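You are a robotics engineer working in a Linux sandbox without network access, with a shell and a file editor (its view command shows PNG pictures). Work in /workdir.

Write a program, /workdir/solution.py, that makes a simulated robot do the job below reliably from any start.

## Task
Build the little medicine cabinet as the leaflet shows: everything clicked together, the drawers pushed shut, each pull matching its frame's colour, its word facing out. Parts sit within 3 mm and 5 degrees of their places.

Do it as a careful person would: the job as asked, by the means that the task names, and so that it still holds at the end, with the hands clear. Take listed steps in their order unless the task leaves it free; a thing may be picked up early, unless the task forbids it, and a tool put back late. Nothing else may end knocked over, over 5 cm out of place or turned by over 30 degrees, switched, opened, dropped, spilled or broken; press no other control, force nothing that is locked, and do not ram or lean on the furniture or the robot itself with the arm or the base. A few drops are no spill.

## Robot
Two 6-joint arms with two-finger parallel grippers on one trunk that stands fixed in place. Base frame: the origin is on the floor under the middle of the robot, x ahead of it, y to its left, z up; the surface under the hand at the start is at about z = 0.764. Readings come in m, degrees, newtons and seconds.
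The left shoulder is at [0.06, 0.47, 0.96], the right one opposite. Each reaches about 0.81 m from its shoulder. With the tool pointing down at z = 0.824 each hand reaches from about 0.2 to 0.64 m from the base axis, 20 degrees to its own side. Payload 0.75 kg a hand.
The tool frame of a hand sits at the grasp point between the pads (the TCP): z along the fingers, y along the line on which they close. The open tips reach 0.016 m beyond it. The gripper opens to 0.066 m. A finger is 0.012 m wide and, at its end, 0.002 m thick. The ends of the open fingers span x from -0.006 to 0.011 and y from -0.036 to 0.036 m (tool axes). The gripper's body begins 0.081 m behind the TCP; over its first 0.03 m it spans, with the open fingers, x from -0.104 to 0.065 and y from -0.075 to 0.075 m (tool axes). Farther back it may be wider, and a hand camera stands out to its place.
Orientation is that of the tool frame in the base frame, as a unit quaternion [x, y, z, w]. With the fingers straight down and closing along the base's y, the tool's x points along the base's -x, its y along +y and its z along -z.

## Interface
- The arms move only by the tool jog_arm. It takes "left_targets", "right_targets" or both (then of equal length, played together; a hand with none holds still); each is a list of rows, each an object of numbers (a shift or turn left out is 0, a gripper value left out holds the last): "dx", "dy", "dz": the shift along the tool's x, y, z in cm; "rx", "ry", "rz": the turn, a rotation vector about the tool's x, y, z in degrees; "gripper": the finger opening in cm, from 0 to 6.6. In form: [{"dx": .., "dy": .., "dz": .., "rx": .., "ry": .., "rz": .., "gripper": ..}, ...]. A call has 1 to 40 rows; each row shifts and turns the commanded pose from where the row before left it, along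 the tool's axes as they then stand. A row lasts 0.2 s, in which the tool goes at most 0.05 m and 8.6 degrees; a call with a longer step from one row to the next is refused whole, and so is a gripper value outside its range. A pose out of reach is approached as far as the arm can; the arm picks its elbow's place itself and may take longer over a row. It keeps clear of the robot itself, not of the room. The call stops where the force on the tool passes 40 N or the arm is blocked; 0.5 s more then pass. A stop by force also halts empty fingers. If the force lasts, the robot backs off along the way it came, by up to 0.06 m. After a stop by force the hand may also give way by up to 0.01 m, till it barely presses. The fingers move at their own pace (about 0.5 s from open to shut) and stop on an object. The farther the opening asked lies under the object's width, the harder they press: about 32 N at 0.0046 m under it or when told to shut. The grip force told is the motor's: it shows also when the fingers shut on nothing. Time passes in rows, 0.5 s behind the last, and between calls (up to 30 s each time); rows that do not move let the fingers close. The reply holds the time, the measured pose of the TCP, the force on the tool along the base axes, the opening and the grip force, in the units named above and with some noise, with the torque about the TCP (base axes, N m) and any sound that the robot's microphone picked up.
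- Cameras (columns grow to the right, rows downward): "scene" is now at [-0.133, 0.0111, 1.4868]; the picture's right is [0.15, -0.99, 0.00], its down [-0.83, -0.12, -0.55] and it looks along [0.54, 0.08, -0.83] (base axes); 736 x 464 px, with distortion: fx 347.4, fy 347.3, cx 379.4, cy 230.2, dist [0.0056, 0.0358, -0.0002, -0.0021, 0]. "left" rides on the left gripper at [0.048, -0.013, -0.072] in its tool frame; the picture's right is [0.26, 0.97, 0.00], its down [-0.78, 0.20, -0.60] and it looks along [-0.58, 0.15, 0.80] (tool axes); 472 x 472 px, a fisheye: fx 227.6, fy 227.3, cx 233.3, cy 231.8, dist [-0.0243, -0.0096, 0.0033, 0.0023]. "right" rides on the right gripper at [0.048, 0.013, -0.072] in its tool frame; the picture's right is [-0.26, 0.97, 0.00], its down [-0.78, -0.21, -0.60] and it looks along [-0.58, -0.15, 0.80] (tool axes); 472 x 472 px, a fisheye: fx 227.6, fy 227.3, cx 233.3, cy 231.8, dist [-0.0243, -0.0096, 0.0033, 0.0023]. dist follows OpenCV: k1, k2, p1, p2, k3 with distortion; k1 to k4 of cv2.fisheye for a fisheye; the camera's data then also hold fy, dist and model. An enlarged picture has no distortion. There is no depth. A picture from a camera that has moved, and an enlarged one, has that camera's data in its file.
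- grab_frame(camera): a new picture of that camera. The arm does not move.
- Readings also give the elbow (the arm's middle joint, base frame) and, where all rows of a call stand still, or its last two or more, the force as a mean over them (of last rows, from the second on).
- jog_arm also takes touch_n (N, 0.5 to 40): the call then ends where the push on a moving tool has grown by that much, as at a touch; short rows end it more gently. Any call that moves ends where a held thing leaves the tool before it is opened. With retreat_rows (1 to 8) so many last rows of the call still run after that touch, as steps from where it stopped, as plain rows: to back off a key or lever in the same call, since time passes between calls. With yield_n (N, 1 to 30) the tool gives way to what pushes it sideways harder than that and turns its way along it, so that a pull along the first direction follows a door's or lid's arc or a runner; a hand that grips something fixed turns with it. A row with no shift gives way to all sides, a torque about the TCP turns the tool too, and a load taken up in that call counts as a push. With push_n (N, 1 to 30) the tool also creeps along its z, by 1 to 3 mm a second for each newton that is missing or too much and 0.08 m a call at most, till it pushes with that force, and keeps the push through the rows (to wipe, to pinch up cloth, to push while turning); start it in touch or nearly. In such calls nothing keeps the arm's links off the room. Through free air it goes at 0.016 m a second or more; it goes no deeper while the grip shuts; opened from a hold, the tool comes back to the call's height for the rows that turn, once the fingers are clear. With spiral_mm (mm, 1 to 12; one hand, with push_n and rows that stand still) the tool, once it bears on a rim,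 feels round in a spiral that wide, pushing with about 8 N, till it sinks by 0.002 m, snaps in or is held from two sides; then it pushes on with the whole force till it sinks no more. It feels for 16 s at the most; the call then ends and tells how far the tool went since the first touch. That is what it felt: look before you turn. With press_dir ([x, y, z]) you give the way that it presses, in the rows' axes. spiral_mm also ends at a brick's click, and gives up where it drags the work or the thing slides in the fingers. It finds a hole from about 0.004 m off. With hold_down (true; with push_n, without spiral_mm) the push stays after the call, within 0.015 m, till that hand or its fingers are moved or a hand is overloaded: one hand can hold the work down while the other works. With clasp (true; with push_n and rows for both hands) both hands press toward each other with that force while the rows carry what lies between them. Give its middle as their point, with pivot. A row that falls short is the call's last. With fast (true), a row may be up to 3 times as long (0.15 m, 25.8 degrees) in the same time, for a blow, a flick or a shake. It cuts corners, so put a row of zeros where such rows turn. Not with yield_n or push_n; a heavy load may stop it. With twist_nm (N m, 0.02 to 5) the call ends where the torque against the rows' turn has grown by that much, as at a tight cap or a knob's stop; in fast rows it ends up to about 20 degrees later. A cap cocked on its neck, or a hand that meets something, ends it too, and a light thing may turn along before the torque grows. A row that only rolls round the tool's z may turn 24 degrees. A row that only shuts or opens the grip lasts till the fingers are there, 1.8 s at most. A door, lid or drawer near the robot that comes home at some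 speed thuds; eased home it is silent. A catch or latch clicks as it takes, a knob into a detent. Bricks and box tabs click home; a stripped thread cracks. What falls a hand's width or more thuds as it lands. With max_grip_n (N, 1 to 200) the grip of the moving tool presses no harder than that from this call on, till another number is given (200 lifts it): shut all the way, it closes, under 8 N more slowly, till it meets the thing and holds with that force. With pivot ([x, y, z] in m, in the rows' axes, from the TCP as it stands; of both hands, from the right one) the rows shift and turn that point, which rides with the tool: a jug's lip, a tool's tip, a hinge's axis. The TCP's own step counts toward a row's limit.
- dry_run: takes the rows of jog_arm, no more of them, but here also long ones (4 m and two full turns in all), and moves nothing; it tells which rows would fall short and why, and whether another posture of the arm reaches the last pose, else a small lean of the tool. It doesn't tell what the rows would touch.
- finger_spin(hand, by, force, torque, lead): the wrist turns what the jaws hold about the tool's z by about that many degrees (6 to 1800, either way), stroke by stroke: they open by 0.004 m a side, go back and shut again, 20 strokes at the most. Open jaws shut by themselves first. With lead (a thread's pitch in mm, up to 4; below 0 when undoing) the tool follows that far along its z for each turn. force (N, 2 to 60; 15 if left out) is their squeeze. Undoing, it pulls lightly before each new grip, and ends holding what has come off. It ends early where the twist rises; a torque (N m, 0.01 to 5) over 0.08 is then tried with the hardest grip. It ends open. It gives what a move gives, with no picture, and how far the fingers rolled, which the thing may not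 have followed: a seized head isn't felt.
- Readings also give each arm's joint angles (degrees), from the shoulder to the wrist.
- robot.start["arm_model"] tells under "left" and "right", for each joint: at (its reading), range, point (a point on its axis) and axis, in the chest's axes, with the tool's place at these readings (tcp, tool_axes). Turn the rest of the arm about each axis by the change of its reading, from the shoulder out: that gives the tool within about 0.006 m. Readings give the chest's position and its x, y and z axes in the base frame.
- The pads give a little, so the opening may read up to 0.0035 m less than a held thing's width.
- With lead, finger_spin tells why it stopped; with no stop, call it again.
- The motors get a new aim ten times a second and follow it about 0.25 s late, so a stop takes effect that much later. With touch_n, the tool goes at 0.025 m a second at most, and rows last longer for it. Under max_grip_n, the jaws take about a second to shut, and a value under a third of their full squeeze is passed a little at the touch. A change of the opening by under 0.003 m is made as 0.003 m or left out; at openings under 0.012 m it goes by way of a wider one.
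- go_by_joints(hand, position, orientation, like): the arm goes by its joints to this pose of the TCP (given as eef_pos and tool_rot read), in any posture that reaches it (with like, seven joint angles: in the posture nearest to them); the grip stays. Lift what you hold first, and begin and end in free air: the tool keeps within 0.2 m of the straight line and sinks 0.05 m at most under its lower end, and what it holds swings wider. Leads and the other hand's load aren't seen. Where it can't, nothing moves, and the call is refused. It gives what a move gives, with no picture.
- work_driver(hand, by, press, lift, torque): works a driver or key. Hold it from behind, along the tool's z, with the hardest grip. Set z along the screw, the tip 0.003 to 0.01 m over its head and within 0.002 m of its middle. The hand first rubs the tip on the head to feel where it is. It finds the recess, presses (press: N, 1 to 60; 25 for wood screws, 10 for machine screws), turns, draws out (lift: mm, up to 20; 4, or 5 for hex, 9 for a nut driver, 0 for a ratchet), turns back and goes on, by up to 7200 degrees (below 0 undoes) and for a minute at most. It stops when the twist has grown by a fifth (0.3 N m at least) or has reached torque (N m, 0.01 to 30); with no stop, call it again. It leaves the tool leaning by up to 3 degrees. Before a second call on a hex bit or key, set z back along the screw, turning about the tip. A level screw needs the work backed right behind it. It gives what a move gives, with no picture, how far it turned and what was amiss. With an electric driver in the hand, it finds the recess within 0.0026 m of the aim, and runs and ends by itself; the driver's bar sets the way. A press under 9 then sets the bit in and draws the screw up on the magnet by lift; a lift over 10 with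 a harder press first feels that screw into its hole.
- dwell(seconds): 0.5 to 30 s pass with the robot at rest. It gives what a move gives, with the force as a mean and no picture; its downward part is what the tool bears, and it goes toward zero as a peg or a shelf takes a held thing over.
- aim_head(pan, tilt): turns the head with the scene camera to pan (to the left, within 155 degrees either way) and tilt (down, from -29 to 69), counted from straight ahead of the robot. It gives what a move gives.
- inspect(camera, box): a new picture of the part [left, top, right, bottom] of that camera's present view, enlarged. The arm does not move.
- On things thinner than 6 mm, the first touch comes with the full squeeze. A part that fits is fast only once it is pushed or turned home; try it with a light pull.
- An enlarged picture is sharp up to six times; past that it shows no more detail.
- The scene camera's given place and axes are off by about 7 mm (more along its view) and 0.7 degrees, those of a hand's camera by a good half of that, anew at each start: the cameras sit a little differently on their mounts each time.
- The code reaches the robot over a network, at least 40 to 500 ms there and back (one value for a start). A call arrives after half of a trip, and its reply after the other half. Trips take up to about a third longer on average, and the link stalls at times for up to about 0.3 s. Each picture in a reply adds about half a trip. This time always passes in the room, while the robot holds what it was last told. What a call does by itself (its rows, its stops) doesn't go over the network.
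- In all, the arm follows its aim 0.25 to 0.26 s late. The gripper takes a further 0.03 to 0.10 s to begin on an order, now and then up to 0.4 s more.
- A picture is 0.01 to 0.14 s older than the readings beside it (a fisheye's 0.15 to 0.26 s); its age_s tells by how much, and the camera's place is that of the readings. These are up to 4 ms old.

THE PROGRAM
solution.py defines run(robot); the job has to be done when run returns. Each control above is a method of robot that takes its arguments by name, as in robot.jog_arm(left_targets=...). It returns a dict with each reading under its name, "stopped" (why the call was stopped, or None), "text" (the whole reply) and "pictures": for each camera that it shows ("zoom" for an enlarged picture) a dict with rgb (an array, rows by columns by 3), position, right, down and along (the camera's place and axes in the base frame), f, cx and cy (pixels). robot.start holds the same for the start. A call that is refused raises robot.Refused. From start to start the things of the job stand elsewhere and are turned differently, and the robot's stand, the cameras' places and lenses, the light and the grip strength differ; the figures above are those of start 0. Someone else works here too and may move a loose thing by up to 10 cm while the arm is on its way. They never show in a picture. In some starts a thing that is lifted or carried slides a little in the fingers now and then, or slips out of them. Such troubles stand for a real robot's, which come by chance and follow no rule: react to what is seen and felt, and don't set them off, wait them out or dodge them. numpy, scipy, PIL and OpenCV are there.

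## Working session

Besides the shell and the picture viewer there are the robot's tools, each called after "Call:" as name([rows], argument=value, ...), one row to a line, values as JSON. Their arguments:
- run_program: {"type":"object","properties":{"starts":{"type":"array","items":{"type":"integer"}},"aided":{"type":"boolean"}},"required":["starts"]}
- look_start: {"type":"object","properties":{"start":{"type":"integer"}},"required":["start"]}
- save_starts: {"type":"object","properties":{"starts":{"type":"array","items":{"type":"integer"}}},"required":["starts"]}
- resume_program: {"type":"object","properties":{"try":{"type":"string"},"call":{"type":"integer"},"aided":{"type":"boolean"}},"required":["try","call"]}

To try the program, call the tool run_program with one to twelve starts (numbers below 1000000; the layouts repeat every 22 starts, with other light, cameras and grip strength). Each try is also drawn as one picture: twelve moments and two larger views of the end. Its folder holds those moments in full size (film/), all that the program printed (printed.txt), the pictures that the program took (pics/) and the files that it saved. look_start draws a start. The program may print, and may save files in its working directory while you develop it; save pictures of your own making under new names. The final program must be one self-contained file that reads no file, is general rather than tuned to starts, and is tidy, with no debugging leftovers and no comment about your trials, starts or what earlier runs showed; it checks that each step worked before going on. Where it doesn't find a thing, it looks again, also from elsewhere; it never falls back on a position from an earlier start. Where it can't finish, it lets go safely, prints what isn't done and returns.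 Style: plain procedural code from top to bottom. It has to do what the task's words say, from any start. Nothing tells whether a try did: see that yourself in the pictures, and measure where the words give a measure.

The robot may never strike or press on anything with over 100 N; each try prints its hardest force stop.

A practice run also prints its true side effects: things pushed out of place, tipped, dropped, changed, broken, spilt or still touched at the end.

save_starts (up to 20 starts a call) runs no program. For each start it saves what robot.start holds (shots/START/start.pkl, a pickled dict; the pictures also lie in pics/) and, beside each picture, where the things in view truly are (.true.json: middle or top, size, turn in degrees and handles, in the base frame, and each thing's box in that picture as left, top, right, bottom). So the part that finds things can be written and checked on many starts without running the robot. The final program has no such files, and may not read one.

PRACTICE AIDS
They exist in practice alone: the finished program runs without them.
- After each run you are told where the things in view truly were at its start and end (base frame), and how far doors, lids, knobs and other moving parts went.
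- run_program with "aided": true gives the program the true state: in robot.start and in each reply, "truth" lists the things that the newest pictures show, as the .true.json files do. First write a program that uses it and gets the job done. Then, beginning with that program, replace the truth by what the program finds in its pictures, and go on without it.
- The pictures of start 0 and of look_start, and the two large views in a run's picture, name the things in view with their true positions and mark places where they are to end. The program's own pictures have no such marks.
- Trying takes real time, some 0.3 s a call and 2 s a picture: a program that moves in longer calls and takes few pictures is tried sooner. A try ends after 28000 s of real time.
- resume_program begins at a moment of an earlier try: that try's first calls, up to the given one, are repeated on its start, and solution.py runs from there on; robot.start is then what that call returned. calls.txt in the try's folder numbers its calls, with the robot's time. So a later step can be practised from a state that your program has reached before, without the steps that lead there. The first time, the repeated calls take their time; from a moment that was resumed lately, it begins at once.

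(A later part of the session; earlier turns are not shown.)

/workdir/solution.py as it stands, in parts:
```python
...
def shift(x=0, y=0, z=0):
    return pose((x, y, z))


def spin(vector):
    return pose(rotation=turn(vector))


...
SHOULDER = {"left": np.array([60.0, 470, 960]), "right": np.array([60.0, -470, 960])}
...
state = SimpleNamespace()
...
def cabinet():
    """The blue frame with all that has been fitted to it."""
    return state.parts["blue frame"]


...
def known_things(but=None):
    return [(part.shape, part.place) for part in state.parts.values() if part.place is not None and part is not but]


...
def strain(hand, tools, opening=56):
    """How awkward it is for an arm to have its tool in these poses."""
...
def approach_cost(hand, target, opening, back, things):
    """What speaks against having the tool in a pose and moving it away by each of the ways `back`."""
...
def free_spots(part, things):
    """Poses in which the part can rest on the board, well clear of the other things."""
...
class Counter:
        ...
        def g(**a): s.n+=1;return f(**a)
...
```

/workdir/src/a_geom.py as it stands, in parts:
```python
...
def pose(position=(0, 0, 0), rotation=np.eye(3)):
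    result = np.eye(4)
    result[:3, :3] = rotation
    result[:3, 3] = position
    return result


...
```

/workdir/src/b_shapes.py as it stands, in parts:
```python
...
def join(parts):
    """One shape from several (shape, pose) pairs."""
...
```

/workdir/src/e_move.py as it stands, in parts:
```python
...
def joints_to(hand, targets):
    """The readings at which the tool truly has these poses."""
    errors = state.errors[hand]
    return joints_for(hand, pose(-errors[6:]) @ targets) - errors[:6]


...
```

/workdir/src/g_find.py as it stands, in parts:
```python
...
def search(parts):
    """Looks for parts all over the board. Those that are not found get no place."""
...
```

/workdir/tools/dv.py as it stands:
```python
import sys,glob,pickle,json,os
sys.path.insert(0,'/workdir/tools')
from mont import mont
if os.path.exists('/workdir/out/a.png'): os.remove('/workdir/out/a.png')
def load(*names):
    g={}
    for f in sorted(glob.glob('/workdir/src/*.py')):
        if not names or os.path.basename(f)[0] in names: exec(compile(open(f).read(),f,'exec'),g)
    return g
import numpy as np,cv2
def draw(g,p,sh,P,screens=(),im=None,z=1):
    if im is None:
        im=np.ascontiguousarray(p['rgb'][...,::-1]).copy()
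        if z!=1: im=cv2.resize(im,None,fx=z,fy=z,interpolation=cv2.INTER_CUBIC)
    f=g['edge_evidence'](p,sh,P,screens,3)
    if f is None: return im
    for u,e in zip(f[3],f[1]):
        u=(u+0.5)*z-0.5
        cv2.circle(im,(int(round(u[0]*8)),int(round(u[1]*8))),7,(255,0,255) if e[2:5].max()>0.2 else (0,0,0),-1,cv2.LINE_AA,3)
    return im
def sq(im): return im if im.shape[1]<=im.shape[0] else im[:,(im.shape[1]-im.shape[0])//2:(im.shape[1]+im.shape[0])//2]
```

```bash
cd /workdir && grep -h '  ! call' runs/029_start*/log.txt | sed 's/  ! call [0-9]* //; s/[0-9.]\+/N/g' | sort | uniq -c | sort -rn | cut -c1-200 | head; echo; grep -n 'step put a drawer into the green' -A95 runs/029_start1/log.txt | grep -v '\. at\|\. there\|travel\|errors' | head -130 | cut -c1-170
```

```text
     64 heard: snap

879:  . step put a drawer into the green frame
880-  . plan second drawer 1 2.63 246 [('left', [310, 557, 809], [22, 0, 150, -34, 14, 58]), ('left', [363, 264, 867], [-42, 6, 123, 26, 38, -63])]
881-  . plan third drawer 1 2.15 190 [('left', [311, 313, 808], [-40, 6, 142, 42, 21, -76]), ('left', [370, 165, 867], [-52, 18, 105, 26, 47, -70])]
882-  . plan third drawer 1 2.15 190 [('left', [311, 313, 808], [-40, 6, 142, 42, 21, -76]), ('left', [370, 165, 867], [-52, 18, 105, 26, 47, -70])]
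884-  ~left blue/green/red/white/yellow #345 0.82 [-6.2 -6.2  3.9 -0.4  0.5 -0. ]
886-  ~left white #346 0.83 [-0.1 -0.8  0.7 -0.1  0.1  0.1]
890-  . gap 2.0
892-  ~left white #347 0.80 [ 0.1  0.1 -1.1 -0.1  0.7  0. ]
893-  . grip [-0.82 -0.15 -1.33  0.27 -0.75  0.37]
895-  ~left blue/green/red/white/yellow #348 0.74 [ 2.  -6.3 -0.3 -0.4 -0.2 -0. ]
897-  ~left white #349 0.82 [ 0.8  0.4  0.6 -0.4 -0.4 -0.5]
898-  . watch right 2.74 [248  20 913] [ 66  21  92   8  40 -12]
900-  ~right blue/green/red/white/yellow #350 0.74 [ 1.8  3.6 -0.7  0.3 -0.1  0.1]
902-  ~scene blue/green/red/white/yellow #351 0.91 [ 1.  -0.   0.3 -0.   0.1 -0. ]
903-  ~left white #352 0.90 [-0.2 -0.2  0.2 -0.   0.1 -0.1]
904-  ~right blue/green/red/white/yellow #353 0.79 [-2.2 -2.   0.4 -0.4  0.2 -1. ]
905-  ~right white #354 0.81 [ 2.1 -0.9 -2.1  0.3 -0.6  1. ]
906-  . sight right [ 2.09 -0.86 -2.08  0.26 -0.57  0.98] [0.54 1.49 0.76 0.43 0.38 0.45]
907-  ~scene blue/green/red/white/yellow #355 0.91 [-0.2 -0.3  2.1  0.1 -0.6  0.1]
908-  ~scene white #356 0.93 [ 0.4  3.1 -2.8 -0.4  0.3 -0.6]
909-  . sight scene [ 2.49  2.26 -4.81 -0.11 -0.25  0.33] [3.19 1.81 5.   1.37 0.95 0.92]
910-  ~left blue/green/red/white/yellow #357 0.54 [-2.6  0.3  0.2  0.5  1.   0.3]
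911-  ~right blue/green/red/white/yellow #358 0.78 [ 0.  -0.  -0.  -0.  -0.  -0.1]
912-  ~right white #359 0.81 [-0.2 -2.1  0.9  0.1  0.1  0.3]
913-  . sight right [-0.22 -2.15  0.94  0.08  0.13  0.31] [0.54 1.49 0.75 0.43 0.38 0.45]
914-  ~scene blue/green/red/white/yellow #360 0.91 [-0.  -0.   0.2  0.  -0.1  0. ]
915-  ~scene white #361 0.92 [ 0.4  3.3 -2.8 -0.3  0.4 -0.8]
916-  . sight scene [ 0.19  1.28 -1.9  -0.26  0.55 -0.46] [3.23 1.84 5.06 1.39 0.94 0.92]
917-  ~left blue/green/red/white/yellow #362 0.54 [-2.6  0.4  0.2  0.5  1.   0.3]
918-  . relative [-123.66    2.07    2.32   -0.25   -0.98    0.05] [0.44 0.86 0.57 0.4  0.34 0.38]
920-  ~left white #363 0.87 [ 0.3  0.4 -0.   0.1  0.8 -0.7]
921-  ~right blue/green/red/white/yellow #364 0.77 [0.1 0.6 0.6 0.2 0.1 0.6]
922-  ~right white #365 0.82 [-0.8 -0.8  0.9 -0.1 -0.7  0.2]
923-  . sight right [-0.83 -0.8   0.91 -0.11 -0.72  0.16] [0.59 1.47 0.77 0.43 0.38 0.45]
924-  ~scene blue/green/red/white/yellow #366 0.89 [-0.6 -0.1  0.1 -0.   0.2  0.1]
925-  ~scene white #367 0.91 [ 0.9  1.6 -2.8 -0.4  0.3 -0.1]
926-  . sight scene [ 0.12  0.85 -1.9  -0.53 -0.39  0.02] [3.41 1.88 5.   1.2  0.99 0.86]
927-  ~left blue/green/red/white/yellow #368 0.51 [-1.3  6.5 -1.5  2.4  1.2  2. ]
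928-  ~right blue/green/red/white/yellow #369 0.77 [ 0.3  0.5 -0.3 -0.   0.1  0.1]
929-  ~right white #370 0.83 [-0.4 -1.1  0.4  0.1 -0.1 -0. ]
930-  . sight right [-0.39 -1.08  0.36  0.14 -0.09 -0.05] [0.58 1.46 0.77 0.43 0.38 0.45]
931-  ~scene blue/green/red/white/yellow #371 0.90 [-0.1 -0.   0.1 -0.   0.   0. ]
932-  ~scene white #372 0.91 [ 1.2  1.8 -2.6 -0.5  0.5 -0.1]
933-  . sight scene [ 0.83  0.84 -2.3  -0.39  0.37 -0.16] [3.43 1.91 5.02 1.36 1.   0.95]
934-  ~left blue/green/red/white/yellow #373 0.51 [-1.3  6.5 -1.5  2.4  1.2  2. ]
935-  . relative [-117.87    0.21   -0.53   -0.07   -0.1    -0.52] [0.47 0.89 0.59 0.4  0.34 0.38]
936-     true blue drawer frame [0.451, 0.219, 0.801] -87.0 0
937-     true small drawer [0.318, 0.21, 0.856] -87.0 0
938-     true small drawer [0.436, 0.218, 0.803] -87.0 0
940-  . miss [-1.08  0.7  -1.06  0.02  0.25  0.19]
942-  . miss [ 0.62  0.34 -0.28 -0.06  0.   -0.06]
944-  ~scene blue/green/red/white/yellow #374 0.89 [-1.3 -0.2  1.4  0.   0.2 -0.1]
945-  ~left white #375 0.86 [-0.6  0.1  0.6  0.1  1.  -0. ]
946-  ~right blue/green/red/white/yellow #376 0.78 [ 1.   0.1  0.4  0.2 -0.2  0.2]
947-  ~right white #377 0.85 [ 0.   1.3 -0.5 -0.1 -0.5  0. ]
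948-  . sight right [ 0.02  1.26 -0.47 -0.07 -0.49  0.02] [0.72 1.66 0.81 0.44 0.38 0.46]
949-  ~scene blue/green/red/white/yellow #378 0.90 [ 1.2  0.4 -1.2 -0.1  0.7 -0. ]
950-  ~scene white #379 0.83 [ 0.9 -0.7 -3.6 -0.1 -0.3  0.2]
951-  . sight scene [ 0.95  0.45 -4.05 -0.21 -0.81  0.19] [3.87 2.44 5.15 1.13 1.08 0.94]
952-  ~left blue/green/red/white/yellow #380 0.48 [ 1.2  2.7 -1.5  0.9  0.6 -0.4]
953-  ~right blue/green/red/white/yellow #381 0.78 [ 0.6  0.9 -0.6 -0.1  0.2  0. ]
954-  ~right white #382 0.85 [-0.2 -0.1 -0.2  0.2 -0.2 -0.1]
955-  . sight right [-0.25 -0.1  -0.16  0.18 -0.2  -0.06] [0.71 1.65 0.81 0.44 0.38 0.46]
956-  ~scene blue/green/red/white/yellow #383 0.90 [ 0.3  0.2 -1.  -0.1  0.3 -0.1]
957-  ~scene white #384 0.84 [ 1.1 -0.7 -3.2 -0.2 -0.4  0.4]
958-  . sight scene [ 0.86 -0.76 -3.36 -0.03 -0.6   0.29] [3.9  2.46 5.15 1.03 1.08 0.89]
959-  ~left blue/green/red/white/yellow #385 0.47 [ 1.2  2.7 -1.5  0.9  0.6 -0.4]
960-  . relative [-102.      0.77   -0.05    0.16    0.06    0.17] [0.57 1.11 0.62 0.4  0.35 0.4 ]
961-     true blue drawer frame [0.451, 0.219, 0.801] -87.0 0
962-     true small drawer [0.334, 0.212, 0.857] -86.0 0
963-     true small drawer [0.436, 0.218, 0.803] -87.0 0
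965-  ~scene blue/green/red/white/yellow #386 0.90 [-1.5 -0.4  2.8  0.1  0.   0.2]
966-  ~left white #387 0.88 [-0.6 -0.   0.5  0.1  0.8  0. ]
967-  ~right blue/green/red/white/yellow #388 0.76 [ 1.   0.9 -0.6  0.2  0.1 -0.1]
968-  ~right white #389 0.87 [-0.8 -1.7  0.7 -0.4 -0.9  0. ]
969-  . sight right [-0.84 -1.75  0.66 -0.42 -0.89  0.03] [0.91 1.99 0.91 0.52 0.48 0.54]
970-  ~scene blue/green/red/white/yellow #390 0.71 [ 1.5  0.9  1.   0.4 -0.   0.5]
971-  ~scene white #391 0.85 [ 0.2  1.2 -3.  -0.4 -0.4 -0.3]
972-  . sight scene [-0.52 -0.29 -2.4  -0.77 -1.28 -0.3 ] [5.52 4.37 6.06 1.44 1.61 1.43]
973-  ~left blue/green/red/white/yellow #392 0.54 [-1.2  3.  -1.6  0.7  0.8  1.2]
974-  ~right blue/green/red/white/yellow #393 0.77 [ 0.8 -0.3 -0.1 -0.6 -0.5 -1.4]
```

```bash
cd /workdir && sed -n '985,1075p' runs/029_start1/log.txt | grep -v '\. at\|travel\|errors\|\. sight\|~left\|~right' | cut -c1-150 | head -60; ls runs/029_start1/pics | tail -22 | grep png | paste -sd' '
```

```text
  ~scene blue/green/red/white/yellow #398 0.93 [ 3.2  0.9 -0.   0.   0.1  0.1]
  ~scene blue/green/red/white/yellow #402 0.29 [-1.1 -0.9 -2.7 -0.3 -0.2 -0.3]
  ~scene blue/green/red/white/yellow #407 0.43 [-3.1 -1.  -2.6 -0.2  0.1 -0.3]
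  . relative [-52.18   1.34  -0.98  -0.47  -0.28  -1.18] [0.52 0.67 0.45 0.49 0.51 0.51]
     true blue drawer frame [0.451, 0.219, 0.801] -87.0 0
     true small drawer [0.384, 0.216, 0.855] -87.0 0
     true small drawer [0.436, 0.218, 0.803] -87.0 0
  ~scene blue/green/red/white/yellow #410 0.87 [-0.1  0.4 -0.  -0.   0.1 -0.5]
  ~scene blue/green/red/white/yellow #414 0.28 [-3.4  0.2 -2.  -0.1  0.2  0.1]
  ~scene blue/green/red/white/yellow #419 0.28 [-3.4  0.2 -2.  -0.1  0.2  0.1]
  . relative [-45.51   0.73  -0.2   -0.15   0.68   0.21] [0.44 0.55 0.43 0.52 0.55 0.51]
     true blue drawer frame [0.451, 0.219, 0.801] -87.0 0
     true small drawer [0.39, 0.216, 0.856] -86.0 1
     true small drawer [0.436, 0.219, 0.803] -87.0 0
  ~scene blue/green/red/white/yellow #422 0.91 [-0.6 -0.3  0.4  0.1  0.  -0.1]
  ~scene blue/green/red/white/yellow #423 0.90 [-1.3 -0.2  1.7  0.2  0.1 -0. ]
  . there white 0.57
  ~scene white #424 0.85 [-2.4 -0.5 -3.2 -0.  -3.8  0.3]
  . drawer scene 1 0.85 47.95 0.65
  . there white 0.66
  ~scene blue/white #425 0.55 [-0.9 -0.2  0.   0.   0.   0. ]
  ~scene blue/white #426 0.55 [-0.9 -0.2  0.   0.   0.   0. ]
  ~scene blue/white #427 0.28 [-2.3 -2.  -0.2  0.1  0.   0.5]
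  ~scene blue/white #428 0.26 [ 9.1  0.6  0.1 -0.2 -0.2 -0. ]
  ~scene blue/white #429 0.09 [ 1.3  3.4  1.5  0.1  1.  -0.7]
  ~scene blue/white #430 0.09 [12.9  3.2  1.7  0.1  1.2 -0.7]
  ~scene blue/white #431 0.02 [ 1.9  1.1  0.2 -0.1  0.  -0. ]
  ~scene blue/white #432 0.02 [ 8.2  1.1  0.4 -0.1  0.1  0.1]
  ~scene blue/white #433 0.02 [ 3.4  1.1  0.2 -0.  -0.   0.1]
  ~scene blue/white #434 0.02 [ 3.2  0.9  0.1 -0.1 -0.2  0.2]
  ~scene blue/white #435 0.02 [ 2.1  1.1  0.1  0.  -0.1  0.2]
  . drawer scene 0 0.55 None 1.14
     true blue drawer frame [0.451, 0.219, 0.801] -87.0 0
     true small drawer [0.388, 0.216, 0.853] -87.0 5
     true small drawer [0.436, 0.219, 0.803] -87.0 0
  . there white 0.84
  . there green 0.88
  . there yellow 0.95
  . lost ['first drawer']
  ~scene blue/white #436 0.14 [ 5.8 -2.6  0.3 -0.   0.3  0.5]
  ~scene blue/white #437 0.06 [19.4 18.7 -0.  -0.   0.  -2.8]
  ~scene blue/white #438 0.05 [-3.2  5.1 -0.1  0.  -0.1  0.8]
  ~scene blue/white #439 0.14 [ 3.5 -1.9 -1.1  1.1  0.8 -0.6]
  ~scene blue/white #440 0.14 [ 2.8 -1.9 -1.7  1.   0.9 -0.5]
  ~scene blue/white #441 0.07 [ 34.   13.1 -12.4   0.6   0.8   2. ]
  ~scene blue/white #442 0.06 [13.2 29.5 19.5  6.5  4.3 -5.8]
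  ~scene blue/white #443 0.08 [-2.3  1.7 -1.  -4.7 -1.4 -4. ]
  ~scene blue/white #444 0.06 [-2.4  3.3 -0.9 -2.4 -1.5 -1.9]
  ~scene blue/white #445 0.14 [  6.8 -15.4  -0.1  -0.   -0.1   0.2]
  ~scene blue/white #446 0.18 [ 4.4 -0.3 -0.2  0.  -0.2  7.4]
  ~scene blue/white #447 0.18 [ -9.  -35.    5.6 -24.5  12.3  19.7]
  ~scene blue/white #448 0.16 [-15.  -28.6  -0.4 -18.7  12.6  15.4]
  ~scene blue/white #449 0.20 [ 13.3   2.2  -5.5 -15.2  -9.8  -1.4]
  ~scene blue/white #450 0.20 [ 13.2   2.7  -5.2 -15.  -10.   -1.3]
  ~scene blue/white #451 0.34 [  9.9 -16.1   0.1   0.    0.1  -9.9]
  ~scene blue/white #452 0.12 [ 10.5 -28.9   0.2   0.1   0.1  -0.8]
  ~scene blue/white #453 0.15 [-6.5  0.3 -0.3 -0.2 -0.5 -7.2]
  ~scene blue/white #454 0.30 [-24.5  16.2 -30.5  -2.9   5.8  -7. ]
  ~scene blue/white #455 0.42 [-24.4 -11.  -26.4  -0.2   5.2  -9.8]
  ~scene blue/white #456 0.15 [  5.8 -21.   10.9   5.3   2.2  -1.2]
532_zoom.png 533_zoom.png 534_zoom.png 535_zoom.png 536_zoom.png 537_zoom.png 538_zoom.png 540_zoom.png 541_zoom.png 542_zoom.png 543_zoom.png
```

```bash
cd /workdir && cat > tools/st.py <<'EOF'
import sys,pickle,time;sys.path.insert(0,'/workdir')
import numpy as np
import solution as S
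from solution import *
class Fake:
    n=0
    class Refused(Exception): pass
def load(run,call=None):
    sv=pickle.load(open('/workdir/runs/%s/saves.pkl'%run,'rb'))
    call=max(sv) if call is None else call
    name,d=pickle.loads(sv[call]);vars(state).update(d);state.robot=Fake();state.reply={'text':''}
    for p in state.lens.values(): p['rgb']=np.zeros(p['rgb'],np.uint8)
    return sorted(sv)
EOF
cat > /tmp/t1.py <<'EOF'
import sys;sys.path.insert(0,'/workdir/tools')
from st import *
load('029_start10')
part=state.parts['top'];print(cabinet().place[:3,3],part.place[:3,3])
things=known_things(part)
for yaw in (0,180):
  goal=cabinet().place@shift(z=100)@spin(yaw*Z)
  for hand in SHOULDER:
    tools=np.array([goal@g.pose for g in part.grasps]);s=strain(hand,tools)
    t0=np.array([part.place@g.pose for g in part.grasps]);s0=strain(hand,t0)
    print(yaw,hand,np.isfinite(s).sum(),np.isfinite(s0).sum(),len(s),[approach_cost(hand,t,22,[-30*t[:3,2],17*Z,35*Z],things) for t,k in zip(tools,s) if np.isfinite(k)][:12])
t=time.time();print(len(free_spots(part,things)),time.time()-t)
print(state.board)
EOF
python3 /tmp/t1.py; grep -n 'plan top' runs/029_start{4,8,14,0}/log.txt | cut -c1-260; grep 'step click the yellow frame' -A200 runs/029_start10/log.txt | grep 'true blue\|press\|lowered' | head -20
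```

```text
[450.11 112.69 828.3 ] [486.62 -34.89 778.31]
0 left 77 16 120 [np.float64(0.315000000000002), np.float64(0.3149999999999928), np.float64(0.31499999999999206), np.float64(0.3150000000000063), np.float64(0.31500000000001194), np.float64(0.3150000000000063), np.float64(0.3149999999999977), np.float64(0.31499999999999634), np.float64(0.3149999999999935), np.float64(0.31499999999999206), np.float64(0.3150000000000077), np.float64(0.3150000000000134)]
0 right 2 36 120 [inf, inf]
180 left 77 16 120 [inf, np.float64(0.3149999999999906), np.float64(0.31500000000000555), np.float64(0.31499999999999634), np.float64(0.31500000000000483), np.float64(0.315000000000002), np.float64(0.31500000000000483), np.float64(0.3150000000000162), np.float64(0.31499999999999917), np.float64(0.3149999999999935), np.float64(0.3149999999999935), np.float64(0.31499999999999634)]
180 right 2 36 120 [inf, inf]
78 0.1455066204071045
[[ 223.54 -263.62  773.  ]
 [ 567.14 -264.06  773.  ]
 [ 568.11  493.92  773.  ]
 [ 224.52  494.36  773.  ]]
runs/029_start4/log.txt:302:  . plan top 1 2.09 34 [('right', [441, -61, 800], [39, 42, 81, 32, 41, -76]), ('right', [383, 89, 951], [55, 49, 37, 14, 68, -38])]
runs/029_start8/log.txt:346:  . plan top 1 2.38 36 [('left', [456, -75, 800], [-49, 60, 45, -20, 46, 34]), ('left', [466, 69, 951], [-51, 30, 70, 23, 59, -60])]
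runs/029_start14/log.txt:613:  . plan top 1 2.93 42 [('right', [458, -70, 797], [38, 42, 81, 34, 42, 104]), ('right', [403, 82, 947], [54, 50, 37, 17, 69, 140])]
runs/029_start0/log.txt:308:  . plan top 1 0.38 13 [('left', [451, 72, 800], [-45, 51, 56, -2, 70, 41]), ('left', [392, 223, 950], [-36, 12, 94, -2, 72, 50])]
     true blue drawer frame [0.467, 0.117, 0.801] -90.0 0
     true blue drawer frame [0.467, 0.117, 0.801] -90.0 0
     true blue drawer frame [0.467, 0.117, 0.801] -90.0 0
  . lowered [ 1.41  0.18  1.4   0.1  -0.15  0.32] [-7.1  5.7  5.8]
     true blue drawer frame [0.467, 0.117, 0.801] -90.0 0
     true blue drawer frame [0.467, 0.117, 0.801] -90.0 0
  . lowered [-0.15 -1.77  0.94  2.37 -0.52  0.31] [-2.5  2.8  6.6]
     true blue drawer frame [0.467, 0.117, 0.801] -90.0 0
     true blue drawer frame [0.467, 0.117, 0.801] -90.0 0
  . lowered [ 0.27 -2.14  0.95  2.68 -0.58  0.27] [-5.6  4.5  5. ]
     true blue drawer frame [0.467, 0.117, 0.801] -90.0 0
     true blue drawer frame [0.467, 0.117, 0.801] -90.0 0
  . lowered [-0.51  0.3  -3.19  0.65  0.18 -0.34] [-1.5  1.1  2.4]
```

```bash
cd /workdir && cat > /tmp/t1.py <<'EOF'
import sys;sys.path.insert(0,'/workdir/tools')
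from st import *
load('029_start10')
part=state.parts['top'];print(state.errors)
things=known_things(part)
hand='left'
for g in part.grasps:
    t0=part.place@g.pose
    if np.isfinite(strain(hand,t0)):
        qs=joints_to(hand,np.array([pose(w)@t0 for w in (0*Z,-30*t0[:3,2],35*Z)]))
        print(np.int32(t0[:3,3]),t0[:3,2],np.int32(qs[0]),qs[1:,2],round(approach_cost(hand,t0,22,[-30*t0[:3,2],17*Z,35*Z],things),1),[round(float(strain(hand,cabinet().place@shift(z=100)@spin(y*Z)@g.pose)),1) for y in (0,180)])
sp=free_spots(part,things);print(sorted({tuple(np.int32(s[:2,3]).tolist()) for s in sp}))
EOF
python3 /tmp/t1.py
```

```text
{'left': array([  0.71,  -0.17,   0.23,  -2.68,  -0.51,   2.88, -17.21,  -2.34,   1.47]), 'right': array([ -0.36,   0.19,  -0.37,   1.79,   0.75,  -1.93, -14.03,  -8.63,   0.02])}
[449  18 797] [ 0.5  -0.   -0.87] [-56  52  63  34  51 103] [66.42 62.65] inf [0.5, inf]
[455  18 800] [ 0.5  -0.   -0.87] [-55  52  61  34  52 -74] [64.96 61.  ] inf [0.3, inf]
[452  18 799] [ 0.26 -0.   -0.97] [-52  57  48  15  65 121] [49.5  46.23] inf [0.3, inf]
[459  18 801] [ 0.26 -0.   -0.97] [-51  58  45  15  67 -57] [46.92 43.36] inf [0.1, inf]
[477  18 797] [ 0.5  -0.   -0.87] [-53  55  55  32  53 108] [59.63 55.07] inf [0.5, inf]
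[483  18 801] [ 0.5  -0.   -0.87] [-53  56  54  32  54 -69] [57.87 53.05] inf [0.3, inf]
[505  18 797] [ 0.5  -0.   -0.87] [-51  60  46  30  56 113] [51.28 45.4 ] inf [0.5, inf]
[511  18 801] [ 0.5  -0.   -0.87] [-51  61  43  29  58 -64] [49.05 42.68] inf [0.3, inf]
[430 -54 797] [ 0.   -0.5  -0.87] [ -48   59   48  -22   52 -127] [54.3  47.91] inf [0.4, inf]
[430 -60 800] [ 0.   -0.5  -0.87] [-48  60  46 -22  53  50] [51.87 44.97] inf [0.3, inf]
[430 -26 797] [ 0.   -0.5  -0.87] [ -46   54   59  -25   48 -122] [63.56 58.53] inf [0.4, inf]
[430 -32 800] [ 0.   -0.5  -0.87] [-46  54  57 -24  49  56] [61.61 56.33] inf [0.3, inf]
[430   1 797] [ 0.   -0.5  -0.87] [ -44   49   67  -28   45 -117] [71.22 66.99] inf [0.4, inf]
[430  -4 800] [ 0.   -0.5  -0.87] [-44  50  65 -27  46  61] [69.57 65.17] inf [0.3, inf]
[430   0 799] [ 0.   -0.26 -0.97] [ -47   56   50   -8   62 -135] [52.53 49.02] inf [0.3, inf]
[430  -7 801] [ 0.   -0.26 -0.97] [-48  57  47  -8  64  43] [49.72 45.91] inf [0.1, inf]
[(473, -64), (473, -39), (473, 260), (473, 285), (473, 310), (473, 335), (473, 360), (473, 385), (473, 410), (498, -64), (498, -39), (498, 260), (498, 285), (498, 310), (498, 335), (498, 360), (498, 385), (498, 410)]
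```

```bash
cd /workdir && grep 'plan blue pull\|!!' runs/029_start8/log.txt | head -9 | cut -c1-330; echo; grep -h 'plan .* pull' runs/029_start{0,2,6,14}/log.txt | cut -c1-32 | paste -sd' ' | sed 's/  . plan//g'
```

```text
  . plan blue pull 3 5.85 352 [('right', [419, -200, 793], [36, 34, 92, 0, 54, -33]), ('right', [480, -100, 794], [40, 54, 53, 0, 73, 75]), ('left', [467, -93, 788], [-58, 62, 48, 31, 34, 128]), ('left', [350, 257, 794], [-59, 28, 125, 64, 52, -146]), ('left', [363, 264, 794], [-15, 41, 95, -36, 80, 150]), ('left', [359, 131, 80
!! TROUBLE the blue pull is not where it was call 328
  . plan blue pull 3 5.86 364 [('right', [488, -179, 793], [33, 45, 70, 0, 65, -39]), ('right', [480, -100, 794], [40, 54, 53, 0, 73, 75]), ('left', [467, -93, 788], [-58, 62, 48, 31, 34, 128]), ('left', [363, 264, 794], [-15, 41, 95, -36, 80, 150]), ('left', [350, 257, 794], [-59, 28, 125, 64, 52, -146]), ('left', [360, 131, 80
  . plan blue pull 3 5.94 397 [('right', [481, -100, 792], [40, 55, 51, 1, 74, 74]), ('right', [480, -100, 794], [40, 54, 53, 0, 73, 74]), ('left', [467, -93, 788], [-58, 62, 48, 31, 34, 128]), ('left', [363, 264, 794], [-15, 41, 95, -36, 80, 150]), ('left', [350, 257, 794], [-59, 28, 125, 64, 52, -146]), ('left', [360, 131, 807
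  . plan blue pull 3 5.94 429 [('right', [480, -100, 792], [40, 55, 50, 1, 75, 72]), ('right', [480, -100, 794], [40, 54, 53, 0, 73, 74]), ('left', [467, -93, 788], [-58, 62, 48, 31, 34, 128]), ('left', [363, 264, 794], [-15, 41, 95, -36, 80, 150]), ('left', [350, 257, 794], [-59, 28, 125, 64, 52, -146]), ('left', [360, 131, 807
  . plan blue pull 3 5.93 418 [('right', [481, -103, 792], [39, 55, 51, 1, 74, 73]), ('right', [480, -100, 794], [40, 54, 53, 0, 73, 74]), ('left', [467, -93, 788], [-58, 62, 48, 31, 34, 128]), ('left', [363, 264, 794], [-15, 41, 95, -36, 80, 150]), ('left', [350, 257, 794], [-59, 28, 125, 64, 52, -146]), ('left', [360, 131, 807
  . plan blue pull 3 5.93 407 [('right', [482, -99, 792], [40, 55, 51, 1, 74, 71]), ('right', [480, -100, 794], [40, 54, 53, 0, 73, 74]), ('left', [467, -93, 788], [-58, 62, 48, 31, 34, 128]), ('left', [363, 264, 794], [-15, 41, 95, -36, 80, 150]), ('left', [350, 257, 794], [-59, 28, 125, 64, 52, -146]), ('left', [360, 131, 807]
  . plan blue pull 3 5.93 407 [('right', [480, -100, 792], [40, 55, 51, 1, 74, 73]), ('right', [480, -100, 794], [40, 54, 53, 0, 73, 74]), ('left', [467, -93, 788], [-58, 62, 48, 31, 34, 128]), ('left', [363, 264, 794], [-15, 41, 95, -36, 80, 150]), ('left', [350, 257, 794], [-59, 28, 125, 64, 52, -146]), ('left', [360, 131, 807
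!! TROUBLE the blue pull cannot be taken the right way call 432

 blue pull 2 5.43 301 [(  blue pull 1 4.04 30 [('  green pull 3 2.9 65 [('  green pull 2 2.98 35 [(  green pull 1 1.08 6 [('  yellow pull 3 2.43 55 [  yellow pull 2 2.3 52 [(  yellow pull 1 1.06 12 [  blue pull 3 5.11 440 [(  blue pull 2 5.41 123 [(  blue pull 1 3.22 12 [('  green pull 3 2.6 141 [(  green pull 2 2.76 114 [  green pull 1 1.24 16 [(  yellow pull 3 2.53 192   yellow pull 2 2.34 37 [  yellow pull 1 0.96 8 [(  blue pull 3 5.07 906 [(  blue pull 2 4.82 497 [(  blue pull 1 2.48 32 [('  green pull 3 2.6 146 [(  green pull 2 2.64 102 [  green pull 1 1.23 16 [(  yellow pull 3 2.57 188   yellow pull 2 2.38 118   yellow pull 1 1.1 14 [(  blue pull 2 4.04 104 [(  blue pull 1 2.36 8 [('l  blue pull 1 2.67 15 [('  blue pull 1 2.38 32 [('  green pull 2 2.53 38 [(  green pull 1 1.03 6 [('  yellow pull 2 2.84 30 [  yellow pull 1 0.96 6 [(
```

```bash
cd /workdir && grep -B22 'TROUBLE the place for' runs/029_start12/log.txt | grep -v '\. at\|travel\|errors' | cut -c1-130;  grep -B14 'TROUBLE the place for' runs/029_start14/log.txt | grep -v '\. at\|travel\|errors' | cut -c1-130; cat tools/show.py
```

```text
  ~left blue #426 0.83 [ 0.1  0.   0.1 -0.  -0.5  0.6]
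  . sight left [ 3.12  0.36 -0.15  0.94  2.46  4.13] [1.37 0.53 0.6  1.69 4.64 3.55]
  . relative [-5.41 -3.04 20.2  -0.73 -2.79 -3.96] [0.8  0.44 0.48 1.15 2.32 1.77]
     true blue drawer frame [0.45, 0.226, 0.801] -91.0 0
     true blue drawer pull [0.375, 0.226, 0.809] -87.0 8
  ~left blue #427 0.00 [ 0.  0.  0. -0. -0.  0.]
  ~left blue #428 0.00 [ 0.  0.  0. -0. -0.  0.]
  ~right white #429 0.70 [ 4.6 -2.7  0.5 -0.2 -0.2  1. ]
  ~right blue #430 0.56 [-3.9 -0.2 -7.1  1.2 -4.6  3.5]
  . sight right [-3.88 -0.24 -7.13  1.18 -4.6   3.51] [3.3  3.75 2.43 2.17 2.36 2.9 ]
  ~scene white #431 0.87 [ 3.8 -1.6  2.8  0.1  0.3  0.5]
  ~scene blue #432 0.94 [0.9 4.7 1.3 3.7 0.6 2.7]
  . sight scene [-3.4   4.18 -5.69  4.29 -3.47  5.67] [5.43 1.47 7.75 2.55 5.05 3.95]
  ~left white #433 0.85 [ 1.5 -0.6  0.5 -0.3 -0.9  1.9]
  ~left blue #434 0.25 [-0.8  0.4  0.2  0.9 -0.6  2.1]
  ~right white #435 1.27 [ 1.5  2.1 -1.3 -0.3  0.3  0.5]
  ~right blue #436 0.00 [-0.  0.  0.  0.  0.  0.]
  ~scene white #437 0.89 [-2.4 -0.6  2.4  0.1  0.2  1.3]
  ~scene blue #438 0.00 [ 0.  0.  0. -0.  0.  0.]
  ~left white #439 0.85 [ 0.2  0.1  0.   0.2 -0.4  0.5]
  ~left blue #440 0.30 [-0.8  0.4  0.2  1.  -0.7  2. ]
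the place for the blue pull is not seen
!! TROUBLE the place for the blue pull is not seen call 412
  ~left white #421 0.62 [ 0.  -0.   0.   0.1 -0.2  0. ]
  ~left blue #422 0.80 [-0.  0.  0. -0. -0. -0.]
  . sight left [ 0.1   0.07  0.02 -0.11  0.21 -0.01] [0.52 1.25 1.71 2.73 1.8  1.65]
  . relative [ 1.35  0.06 43.21  4.65 -7.39  1.73] [0.51 1.22 1.64 2.4  1.69 1.56]
  ~left blue #423 1.02 [ -2.1  -0.5 -15.1  -0.9   6.1   1. ]
  ~right white #424 0.47 [ 4.3 -2.8 -3.8 -0.9 -0.1  1.1]
  ~scene white #425 0.00 [ 0. -0.  0.  0. -0.  0.]
  ~left white #426 0.55 [ 1.8 -1.7  3.9 -0.1  0.6  0.3]
  ~left blue #427 0.96 [ 0.2 -1.2 -2.2 -2.   2.1 -0.9]
  . sight left [-1.24  0.75 -6.39 -1.89  1.44 -1.23] [0.58 1.22 1.68 3.18 1.83 1.82]
  ~right white #428 0.45 [ 3.1  2.4 -3.2 -0.7  0.   0.4]
  ~scene white #429 0.00 [ 0. -0.  0.  0. -0.  0.]
  ~left white #430 0.48 [-0.4  2.9  2.3 -0.1 -0.8  0. ]
the place for the blue pull is not seen
!! TROUBLE the place for the blue pull is not seen call 461
import sys;sys.path.insert(0,'tools')
from dv import *
g=load()
run=glob.glob(f"runs/{sys.argv[1]}*")[0];L=pickle.load(open(run+'/log.pkl','rb'))
ims=[]
for a in sys.argv[4:]:
    raw=a.endswith('r');i=int(a.rstrip('r'));r=L[i]
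    im=np.ascontiguousarray(r['p']['rgb'][...,::-1]) if raw or r.get('shape') is None else draw(g,r['p'],r['shape'],r['place'],r['screens'])
    im=im.copy()
    if len(sys.argv)>6: im=np.ascontiguousarray(sq(im))
    cv2.putText(im,f"#{i} {r['tag']}",(3,14),0,0.55,(0,255,255),1);ims.append(im)
mont(ims,'out/a.png',int(sys.argv[2]),float(sys.argv[3]))
```

```bash
cd /workdir && grep -n 'step click the blue pull' runs/029_start12/log.txt | head -2; awk '/step click the blue pull/{f=1} f' runs/029_start12/log.txt | awk '/plan blue pull 1/{g=1} g' | grep -v '\. at\|travel\|errors' | head -62 | cut -c1-150; python3 tools/show.py 029_start12 3 0.8 419 421 425 426r 430 432
```

```text
724:  . step click the blue pull on
1005:  . step click the blue pull on
  . plan blue pull 1 3.38 16 [('left', [360, -41, 792], [-67, 43, 91, 80, 30, -110]), ('left', [372, 224, 807], [-53, 21, 135, 101, 38, -147])]
  ~left blue/green/yellow #315 0.93 [-0.9 21.   2.   1.8  0.1  0.2]
  ~left blue #316 0.99 [ 0.9 -0.8  0.7 -0.5 -0.1  0.7]
  . gap 41.4
  ~left blue #317 0.97 [-0.3  0.2  0.6  0.  -1.2 -0.6]
  . grip [-0.22 -0.24  0.83 -0.55  1.29 -0.25]
  ~left blue/green/red/white/yellow #318 0.64 [-1.1 -0.6  0.8 -0.3 -0.1 -0.4]
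  ~left blue #319 0.84 [ 1.1 -0.3 -0.3  0.3 -1.7  0.5]
  . watch right 2.29 [304  85 837] [ 68  40  79 -14  27  24]
  ~right blue/green/red/white/yellow #320 0.73 [-9.8 -7.7  5.4 -0.6  0.3 -0.3]
  ~scene blue/green/red/white/yellow #321 0.92 [ 0.4  0.2  0.9  0.1  0.  -0. ]
  ~left blue #322 0.96 [ 0.6 -0.  -0.2 -0.9 -1.4 -2. ]
  ~right white #323 0.74 [-1.2  0.5  0.6  0.1 -0.3 -0. ]
  ~right blue #324 0.94 [-2.5  0.4  1.3  0.6  6.3  0.4]
  . sight right [-2.45  0.42  1.27  0.6   6.26  0.43] [1.48 2.64 0.74 0.58 1.21 0.75]
  ~scene white #325 0.00 [ 0.  0.  0. -0.  0. -0.]
  ~left white #326 0.85 [ 0.7  0.1 -1.1 -0.2 -0.  -0.2]
  ~left blue #327 0.94 [-0.2 -0.1  0.1 -0.2 -0.1 -0.8]
  . sight left [-0.8  -0.46  1.19  0.01 -0.05 -0.61] [0.93 0.53 0.59 1.8  1.95 2.57]
  ~right white #328 0.79 [ 0.4  0.7 -0.3  0.1 -0.1  0.1]
  ~right blue #329 0.91 [-0.5 -0.  -0.1 -0.3  2.4 -0.1]
  . sight right [-0.46 -0.02 -0.06 -0.32  2.44 -0.06] [1.49 2.64 0.74 0.59 1.21 0.75]
  ~scene white #330 0.00 [ 0.  0.  0. -0.  0. -0.]
  ~left white #331 0.84 [ 0.   0.  -0.  -0.   0.  -0.1]
  ~left blue #332 0.94 [-0.2 -0.1  0.1 -0.2 -0.1 -0.8]
  . sight left [ 1.61 -0.2  -0.31 -0.68 -4.17 -0.84] [0.94 0.54 0.61 1.81 1.95 2.58]
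  . relative [-0.38 -3.   30.87  0.33  1.47 -1.31] [0.42 0.51 0.27 0.53 0.98 0.57]
  ~left blue #333 0.76 [-1.3 -1.   0.2 -0.1  8.6  0.1]
  ~right white #334 0.74 [-0.2 -0.2  0.1  0.   0.3 -0.1]
  ~right blue #335 1.04 [ 0.6  1.4 -0.6 -0.2 -5.8 -0.1]
  . sight right [ 0.57  1.42 -0.63 -0.24 -5.81 -0.05] [1.76 2.98 1.   0.67 1.56 0.92]
  ~scene white #336 0.86 [-0.2 -1.6 -0.6 -0.1 -0.1 -0.1]
  ~scene blue #337 0.00 [ 0.  0. -0.  0. -0.  0.]
  ~left white #338 0.85 [ 0.5 -0.4  0.9 -0.1 -0.2  0. ]
  ~left blue #339 0.79 [ 0.7  0.3 -0.  -0.  -1.5  0.2]
  . sight left [ 0.38  0.76 -0.87  0.09 -1.27  0.22] [1.03 0.5  0.43 1.71 2.78 3.59]
  ~right white #340 0.75 [-0.   0.   0.   0.   0.1 -0. ]
  ~right blue #341 0.98 [ 1.   1.5 -0.3  0.4 -2.3  0.4]
  . sight right [ 0.97  1.52 -0.32  0.41 -2.28  0.37] [1.52 2.54 0.87 0.66 1.31 0.9 ]
  ~scene white #342 0.90 [-0.   0.3  0.  -0.1 -0.  -0. ]
  ~scene blue #343 0.00 [0. 0. 0. 0. 0. 0.]
  ~left white #344 0.86 [ 0.   0.   0.  -0.  -0.1 -0. ]
  ~left blue #345 0.79 [ 0.7  0.3 -0.  -0.  -1.5  0.2]
  . sight left [ 0.21  0.02 -0.32  0.61  3.24  0.52] [1.03 0.5  0.43 1.71 2.78 3.59]
  . relative [ 0.56 -1.79 13.98 -1.37  2.58 -0.18] [0.42 0.46 0.26 0.57 1.13 0.69]
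     true blue drawer frame [0.444, 0.226, 0.801] -93.0 0
     true blue drawer pull [0.372, 0.228, 0.811] -91.0 1
  . line up [ 0.81 -0.06  0.    0.57 -3.1   0.18] 5.38
  . line up [ 0.06 -0.    0.    0.52 -2.9   0.39] 7.14
  . line up [ 0.06 -0.    0.    0.52 -2.9   0.39] 7.14
  . line up [ 0.02 -0.14  0.    0.41 -2.89  0.34] 7.15
  . line up [ 0.06 -0.    0.    0.52 -2.9   0.39] 7.14
  . line up [-0.06 -0.08  0.    0.4  -2.9   0.34] 7.26
  . line up [-0.02  0.06  0.    0.5  -2.91  0.39] 7.25
  . line up [-0.12 -0.11  0.    0.34 -2.91  0.45] 7.36
  . line up [-0.12 -0.11  0.    0.34 -2.91  0.45] 7.36
  . line up [-0.47  1.56  0.    0.43 -2.7   1.01] 7.54
  . line up [-0.37  1.41  0.    0.63 -2.71  0.85] 7.53
  . line up [-0.    0.61  0.    0.86 -2.96  0.38] 6.4
  . lowered [ 0.76  0.62 -2.12 -0.13  2.41 -0.47] [-4.   3.9 14.1]
  ~left blue #346 0.72 [-1.6  0.6 -0.8 -0.2  5.3 -1.1]
  ~left blue #347 0.70 [-1.6  0.6 -0.9 -0.1  6.3 -1.1]
```

View /workdir/out/a.png

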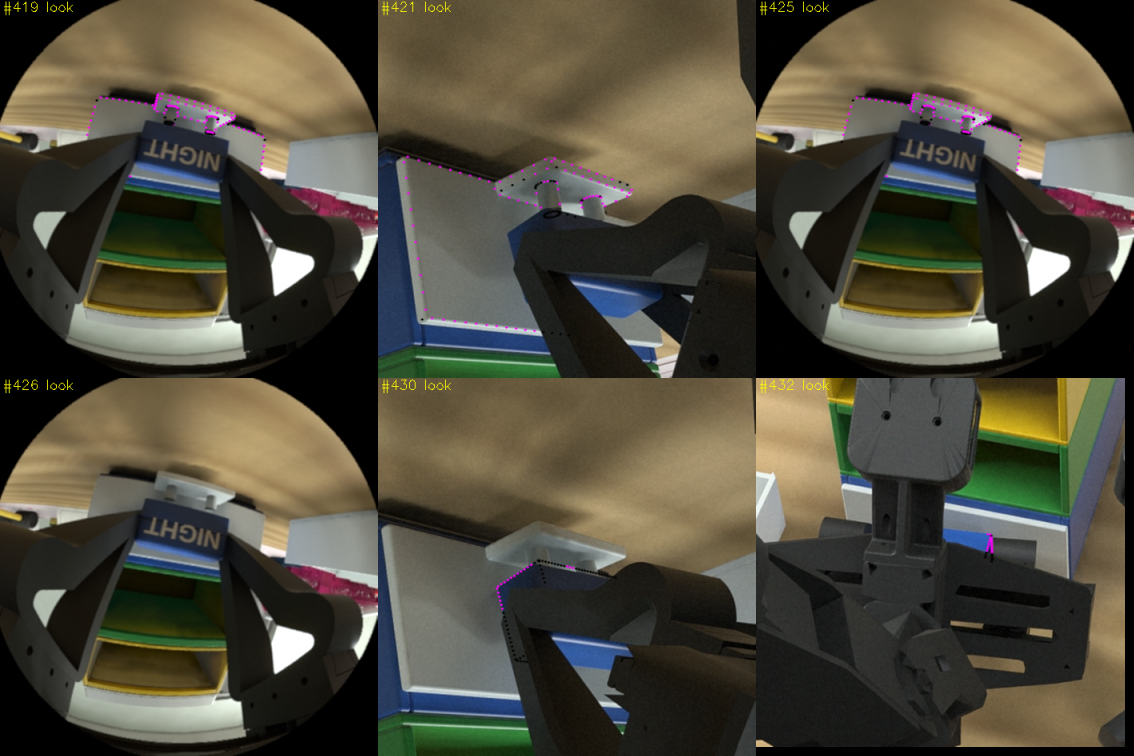

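```bash
cd /workdir && cat > tools/tries.py <<'EOF'
import sys,glob,re
for f in sorted(glob.glob(f'runs/{sys.argv[1]}_start*/log.txt'),key=lambda f:int(re.search(r'start(\d+)',f)[1])):
    out=[];cur=None
    for l in open(f):
        if l.startswith('  . step'):
            w=l.split();n=l[9:].strip()
            k={'click':w[4][0].upper()+(w[5][0] if w[5]!='on' else w[4][1]),'put':'D'+n.split()[-2][0],'push':'s'+n.split()[-3][0],'check':'chk'}[w[2]]
            cur=[k,0,0,0,0,''];out.append(cur)
        elif cur:
            if l.startswith('  . lowered'): cur[1]+=1
            if l.startswith('  . relative'): cur[2]+=1
            if l.startswith('== set down'): cur[3]+=1
            if l.startswith('  . press'): cur[4]=max(cur[4],int(float(l.split()[2])))
            if l.startswith('!!'): cur[5]+='!'
    print(re.search(r'start(\d+)',f)[1].rjust(4),' '.join(c[0]+(f'{c[1]}' if c[1] else '')+(f'/{c[2]}' if c[2]>1+2*c[1] else '')+'^'*c[3]+(f'p{c[4]}' if c[4] else '')+c[5] for c in out[:26]))
EOF
python3 tools/tries.py 029;  awk '/step click the blue pull/{f=1} f' runs/029_start12/log.txt | awk '/plan blue pull 1/{g=1} g' | grep 'relative\|true blue drawer pull\|lowered\|press\|true blue drawer frame' | head -48 | cut -c1-100 | sed 's/true blue drawer//' | paste - - 
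```

```text
   0 Gf1p7 Yf1p7 To1p19 Ha1^p7 Db/4 sb Bp1^p17 Dg/6 sg sb Gp1^^p27 Dy/5 sy sg Yp2^^p15 chk
   1 Gf! Gf1p7 Yf1p7 To1p21 Ha1^p5 Db/4 sb Bp1^^p17 sb Dg/6 Db! Db! Db! Db! Db!
   2 Gf1p7 Yf1p9 To1p13 Ha1^p7 Db/4 sb Bp1^^p7 Dg/6 sg Gp1^^p7 Dy/5 sy Yp2^^p5 chk
   4 Gf1p9 Yf1p5 To1p13 Ha1^p9 Db/4 sb Bp! Bp! Bp! Bp! Bp! Bp!
   5 Gf1p9 Yf1p5 To1p19 Ha1^p5 Db/4 sb Bp1^p19 sb Dg/6 sg Gp2^p5 Dy/5 sy sg Yp1^^p15 chk! chk! chk! chk! chk! chk!
   6 Gf3/8p7 Yf4/12p7 To1p11 Ha1^p13 Db Db/4 sb Bp1^^p17 sb Dg/6 sg Gp1^^p5 Dy/5 sy Yp1^^p13 chk
   7 Gf1p7 Yf1p5 To1p17 Ha1^p9 Db/4 sb Bp1^^p5 Dg/6 sg sb Gp2^^p7 Dy/5 sy sg Yp1^^p9 chk
   8 Gf2p9 Yf1p7 To3p21 Ha1^p9 Db/4 sb Bp! Bp^^^^^^! Bp^^^^^^! Bp^^^^^^! Bp3/9p25 sb Dg/6 sg Gp1^p15 Dy/5 sy Yp1^p7 chk! chk!
  10 Gf Gf1p3 Yf4/11p7 To! To! To! To! To! To!
  12 Gf1p7 Yf1p5 To2/6p13 Ha1^p13 Db/4 sb Bp2/8^^! Bp! Bp! Bp! Bp! Bp!
  14 Gf1p9 Yf4/13! Yf Yf1/4p5 To1p17 Ha1^p9 Db/4 sb Bp^! Bp Bp1/6p5 sb Dg/7 sg Gp1^p17 Dy/5 sy Yp1^p7 chk
  . relative [-0.38 -3.   30.87  0.33  1.47 -1.31] [0.42 0.51 0.27 0.53 0.98 0.57]	  . relative [ 0.56 -1.79 13.98 -1.37  2.58 -0.18] [0.42 0.46 0.26 0.57 1.13 0.69]
      frame [0.444, 0.226, 0.801] -93.0 0	      pull [0.372, 0.228, 0.811] -91.0 1
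  . lowered [ 0.76  0.62 -2.12 -0.13  2.41 -0.47] [-4.   3.9 14.1]	  . relative [ 0.37  1.73  8.02 -0.77  7.61 -1.36] [0.54 0.49 0.33 0.87 1.54 1.43]
      frame [0.444, 0.226, 0.802] -92.0 2	      pull [0.373, 0.23, 0.803] -91.0 1
  . relative [-2.53 -0.35 12.97  2.44 -3.83  5.66] [0.61 0.44 0.36 1.08 1.49 1.74]	      frame [0.446, 0.226, 0.801] -92.0 0
      pull [0.371, 0.227, 0.809] -90.0 8	  . relative [ 1.53 -3.29 13.41 -3.36 -2.9  -4.77] [0.35 0.36 0.27 0.68 1.01 0.76]
      frame [0.448, 0.226, 0.801] -92.0 0	      pull [0.377, 0.226, 0.81] -95.0 5
  . relative [ 1.17 -1.32 13.04 -0.78  3.33  0.46] [0.49 0.45 0.28 0.6  1.56 1.02]	      frame [0.448, 0.226, 0.801] -92.0 0
      pull [0.377, 0.227, 0.81] -91.0 2	  . lowered [ 0.04  1.15 -2.21  0.66  3.24  0.32] [-4.5  2.1 10.9]
  . relative [ 0.52  1.72  8.15 -0.55  5.89 -4.04] [0.53 0.5  0.35 0.96 1.62 1.48]	      frame [0.448, 0.226, 0.803] -91.0 3
      pull [0.376, 0.229, 0.803] -91.0 3	  . relative [-5.41 -3.04 20.2  -0.73 -2.79 -3.96] [0.8  0.44 0.48 1.15 2.32 1.77]
      frame [0.45, 0.226, 0.801] -91.0 0	      pull [0.375, 0.226, 0.809] -87.0 8
      frame [0.455, 0.226, 0.801] -90.0 0	      frame [0.455, 0.226, 0.801] -90.0 0
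      frame [0.455, 0.226, 0.801] -90.0 0	      frame [0.455, 0.226, 0.801] -90.0 0
      frame [0.455, 0.226, 0.801] -90.0 0	
```

```bash
cd /workdir && awk '/step click the yellow frame/{f=1} /TROUBLE/{f=0} f' runs/029_start14/log.txt | grep 'plan\|watch\|relative\|true .* frame\|lowered\|press\|grip\|line up' | head -64 | cut -c1-190 | sed 's/true \(.*\) drawer frame/\1/' | awk '/line up/{l=$0;n++;next} {if(n){print l, "x" n; n=0} print}' | awk '/^     (blue|yellow)/{printf "%s", $0; next} {printf "\n%s", $0}' | cut -c1-200
```

```text
  . plan yellow frame 1 0.02 2 [('left', [520, 464, 821], [1, 29, 94, -3, 56, 3]), ('left', [461, 172, 922], [-35, 28, 75, -3, 76, -33])]
  . grip [ 0.29  0.16 -0.21 -0.34 -0.01 -0.15]
  . watch right 1.82 [443  12 926] [ 47  35  70  21  45 -38]
  . relative [-3.74 -7.78 25.79  1.17  0.94  1.63] [0.93 1.19 0.48 0.4  0.44 1.3 ]
  . relative [ 2.56 -1.2  10.23  0.31 -0.5  -0.17] [0.4  0.37 0.36 0.28 0.29 0.33]     blue [0.446, 0.122, 0.801] -90.0 0     yellow [0.453, 0.13, 0.908] -91.0 1
  . line up [ 0.48 -0.02  0.   -0.53 -1.01 -1.11] 6.52 x12
  . lowered [ 2.86 -1.38  3.67  0.08  0.08  1.09] [-6.3  5.4 10.9]
  . relative [ 3.44 -1.01  8.97 -0.01  0.78  0.56] [0.41 0.36 0.36 0.29 0.29 0.33]     blue [0.446, 0.122, 0.801] -90.0 0     yellow [0.453, 0.13, 0.907] -90.0 1
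  . relative [ 2.1  -0.19 12.21  0.67 -0.51  2.43] [0.4  0.34 0.34 0.29 0.29 0.33]     blue [0.446, 0.123, 0.801] -90.0 0     yellow [0.452, 0.131, 0.911] -90.0 2
  . line up [-0.01  0.31  0.   -0.93  0.45  0.56] 6.75 x12
  . lowered [ 2.   -1.76  3.64  0.74 -0.84 -0.44] [ 1.   0.1 14.4]
  . relative [ 0.17  0.11  7.81 -1.37  0.78 -2.74] [0.78 1.33 0.63 0.43 0.44 0.89]     blue [0.446, 0.122, 0.801] -90.0 0     yellow [0.452, 0.129, 0.908] -93.0 1
  . relative [ 3.01 -1.11  9.79  0.47 -0.68  0.27] [0.43 0.37 0.38 0.29 0.29 0.33]     blue [0.446, 0.122, 0.801] -90.0 0     yellow [0.453, 0.129, 0.909] -90.0 1
  . line up [ 0.06 -0.12  0.   -0.93  0.18  1.22] 4.12 x12
  . lowered [ 1.39 -1.05  1.92  0.89 -0.33 -0.98] [-6.9  5.5  8.5]
  . relative [ 3.92  7.12  5.27 -0.12  0.56 -1.85] [0.42 0.34 0.38 0.27 0.29 0.31]     blue [0.446, 0.122, 0.801] -90.0 0     yellow [0.451, 0.129, 0.907] -92.0 0
  . relative [ 0.34 -4.9  14.14  0.17 -0.42  0.67] [0.46 0.4  0.39 0.3  0.3  0.36]     blue [0.447, 0.122, 0.801] -90.0 0     yellow [0.449, 0.121, 0.914] -90.0 1
```

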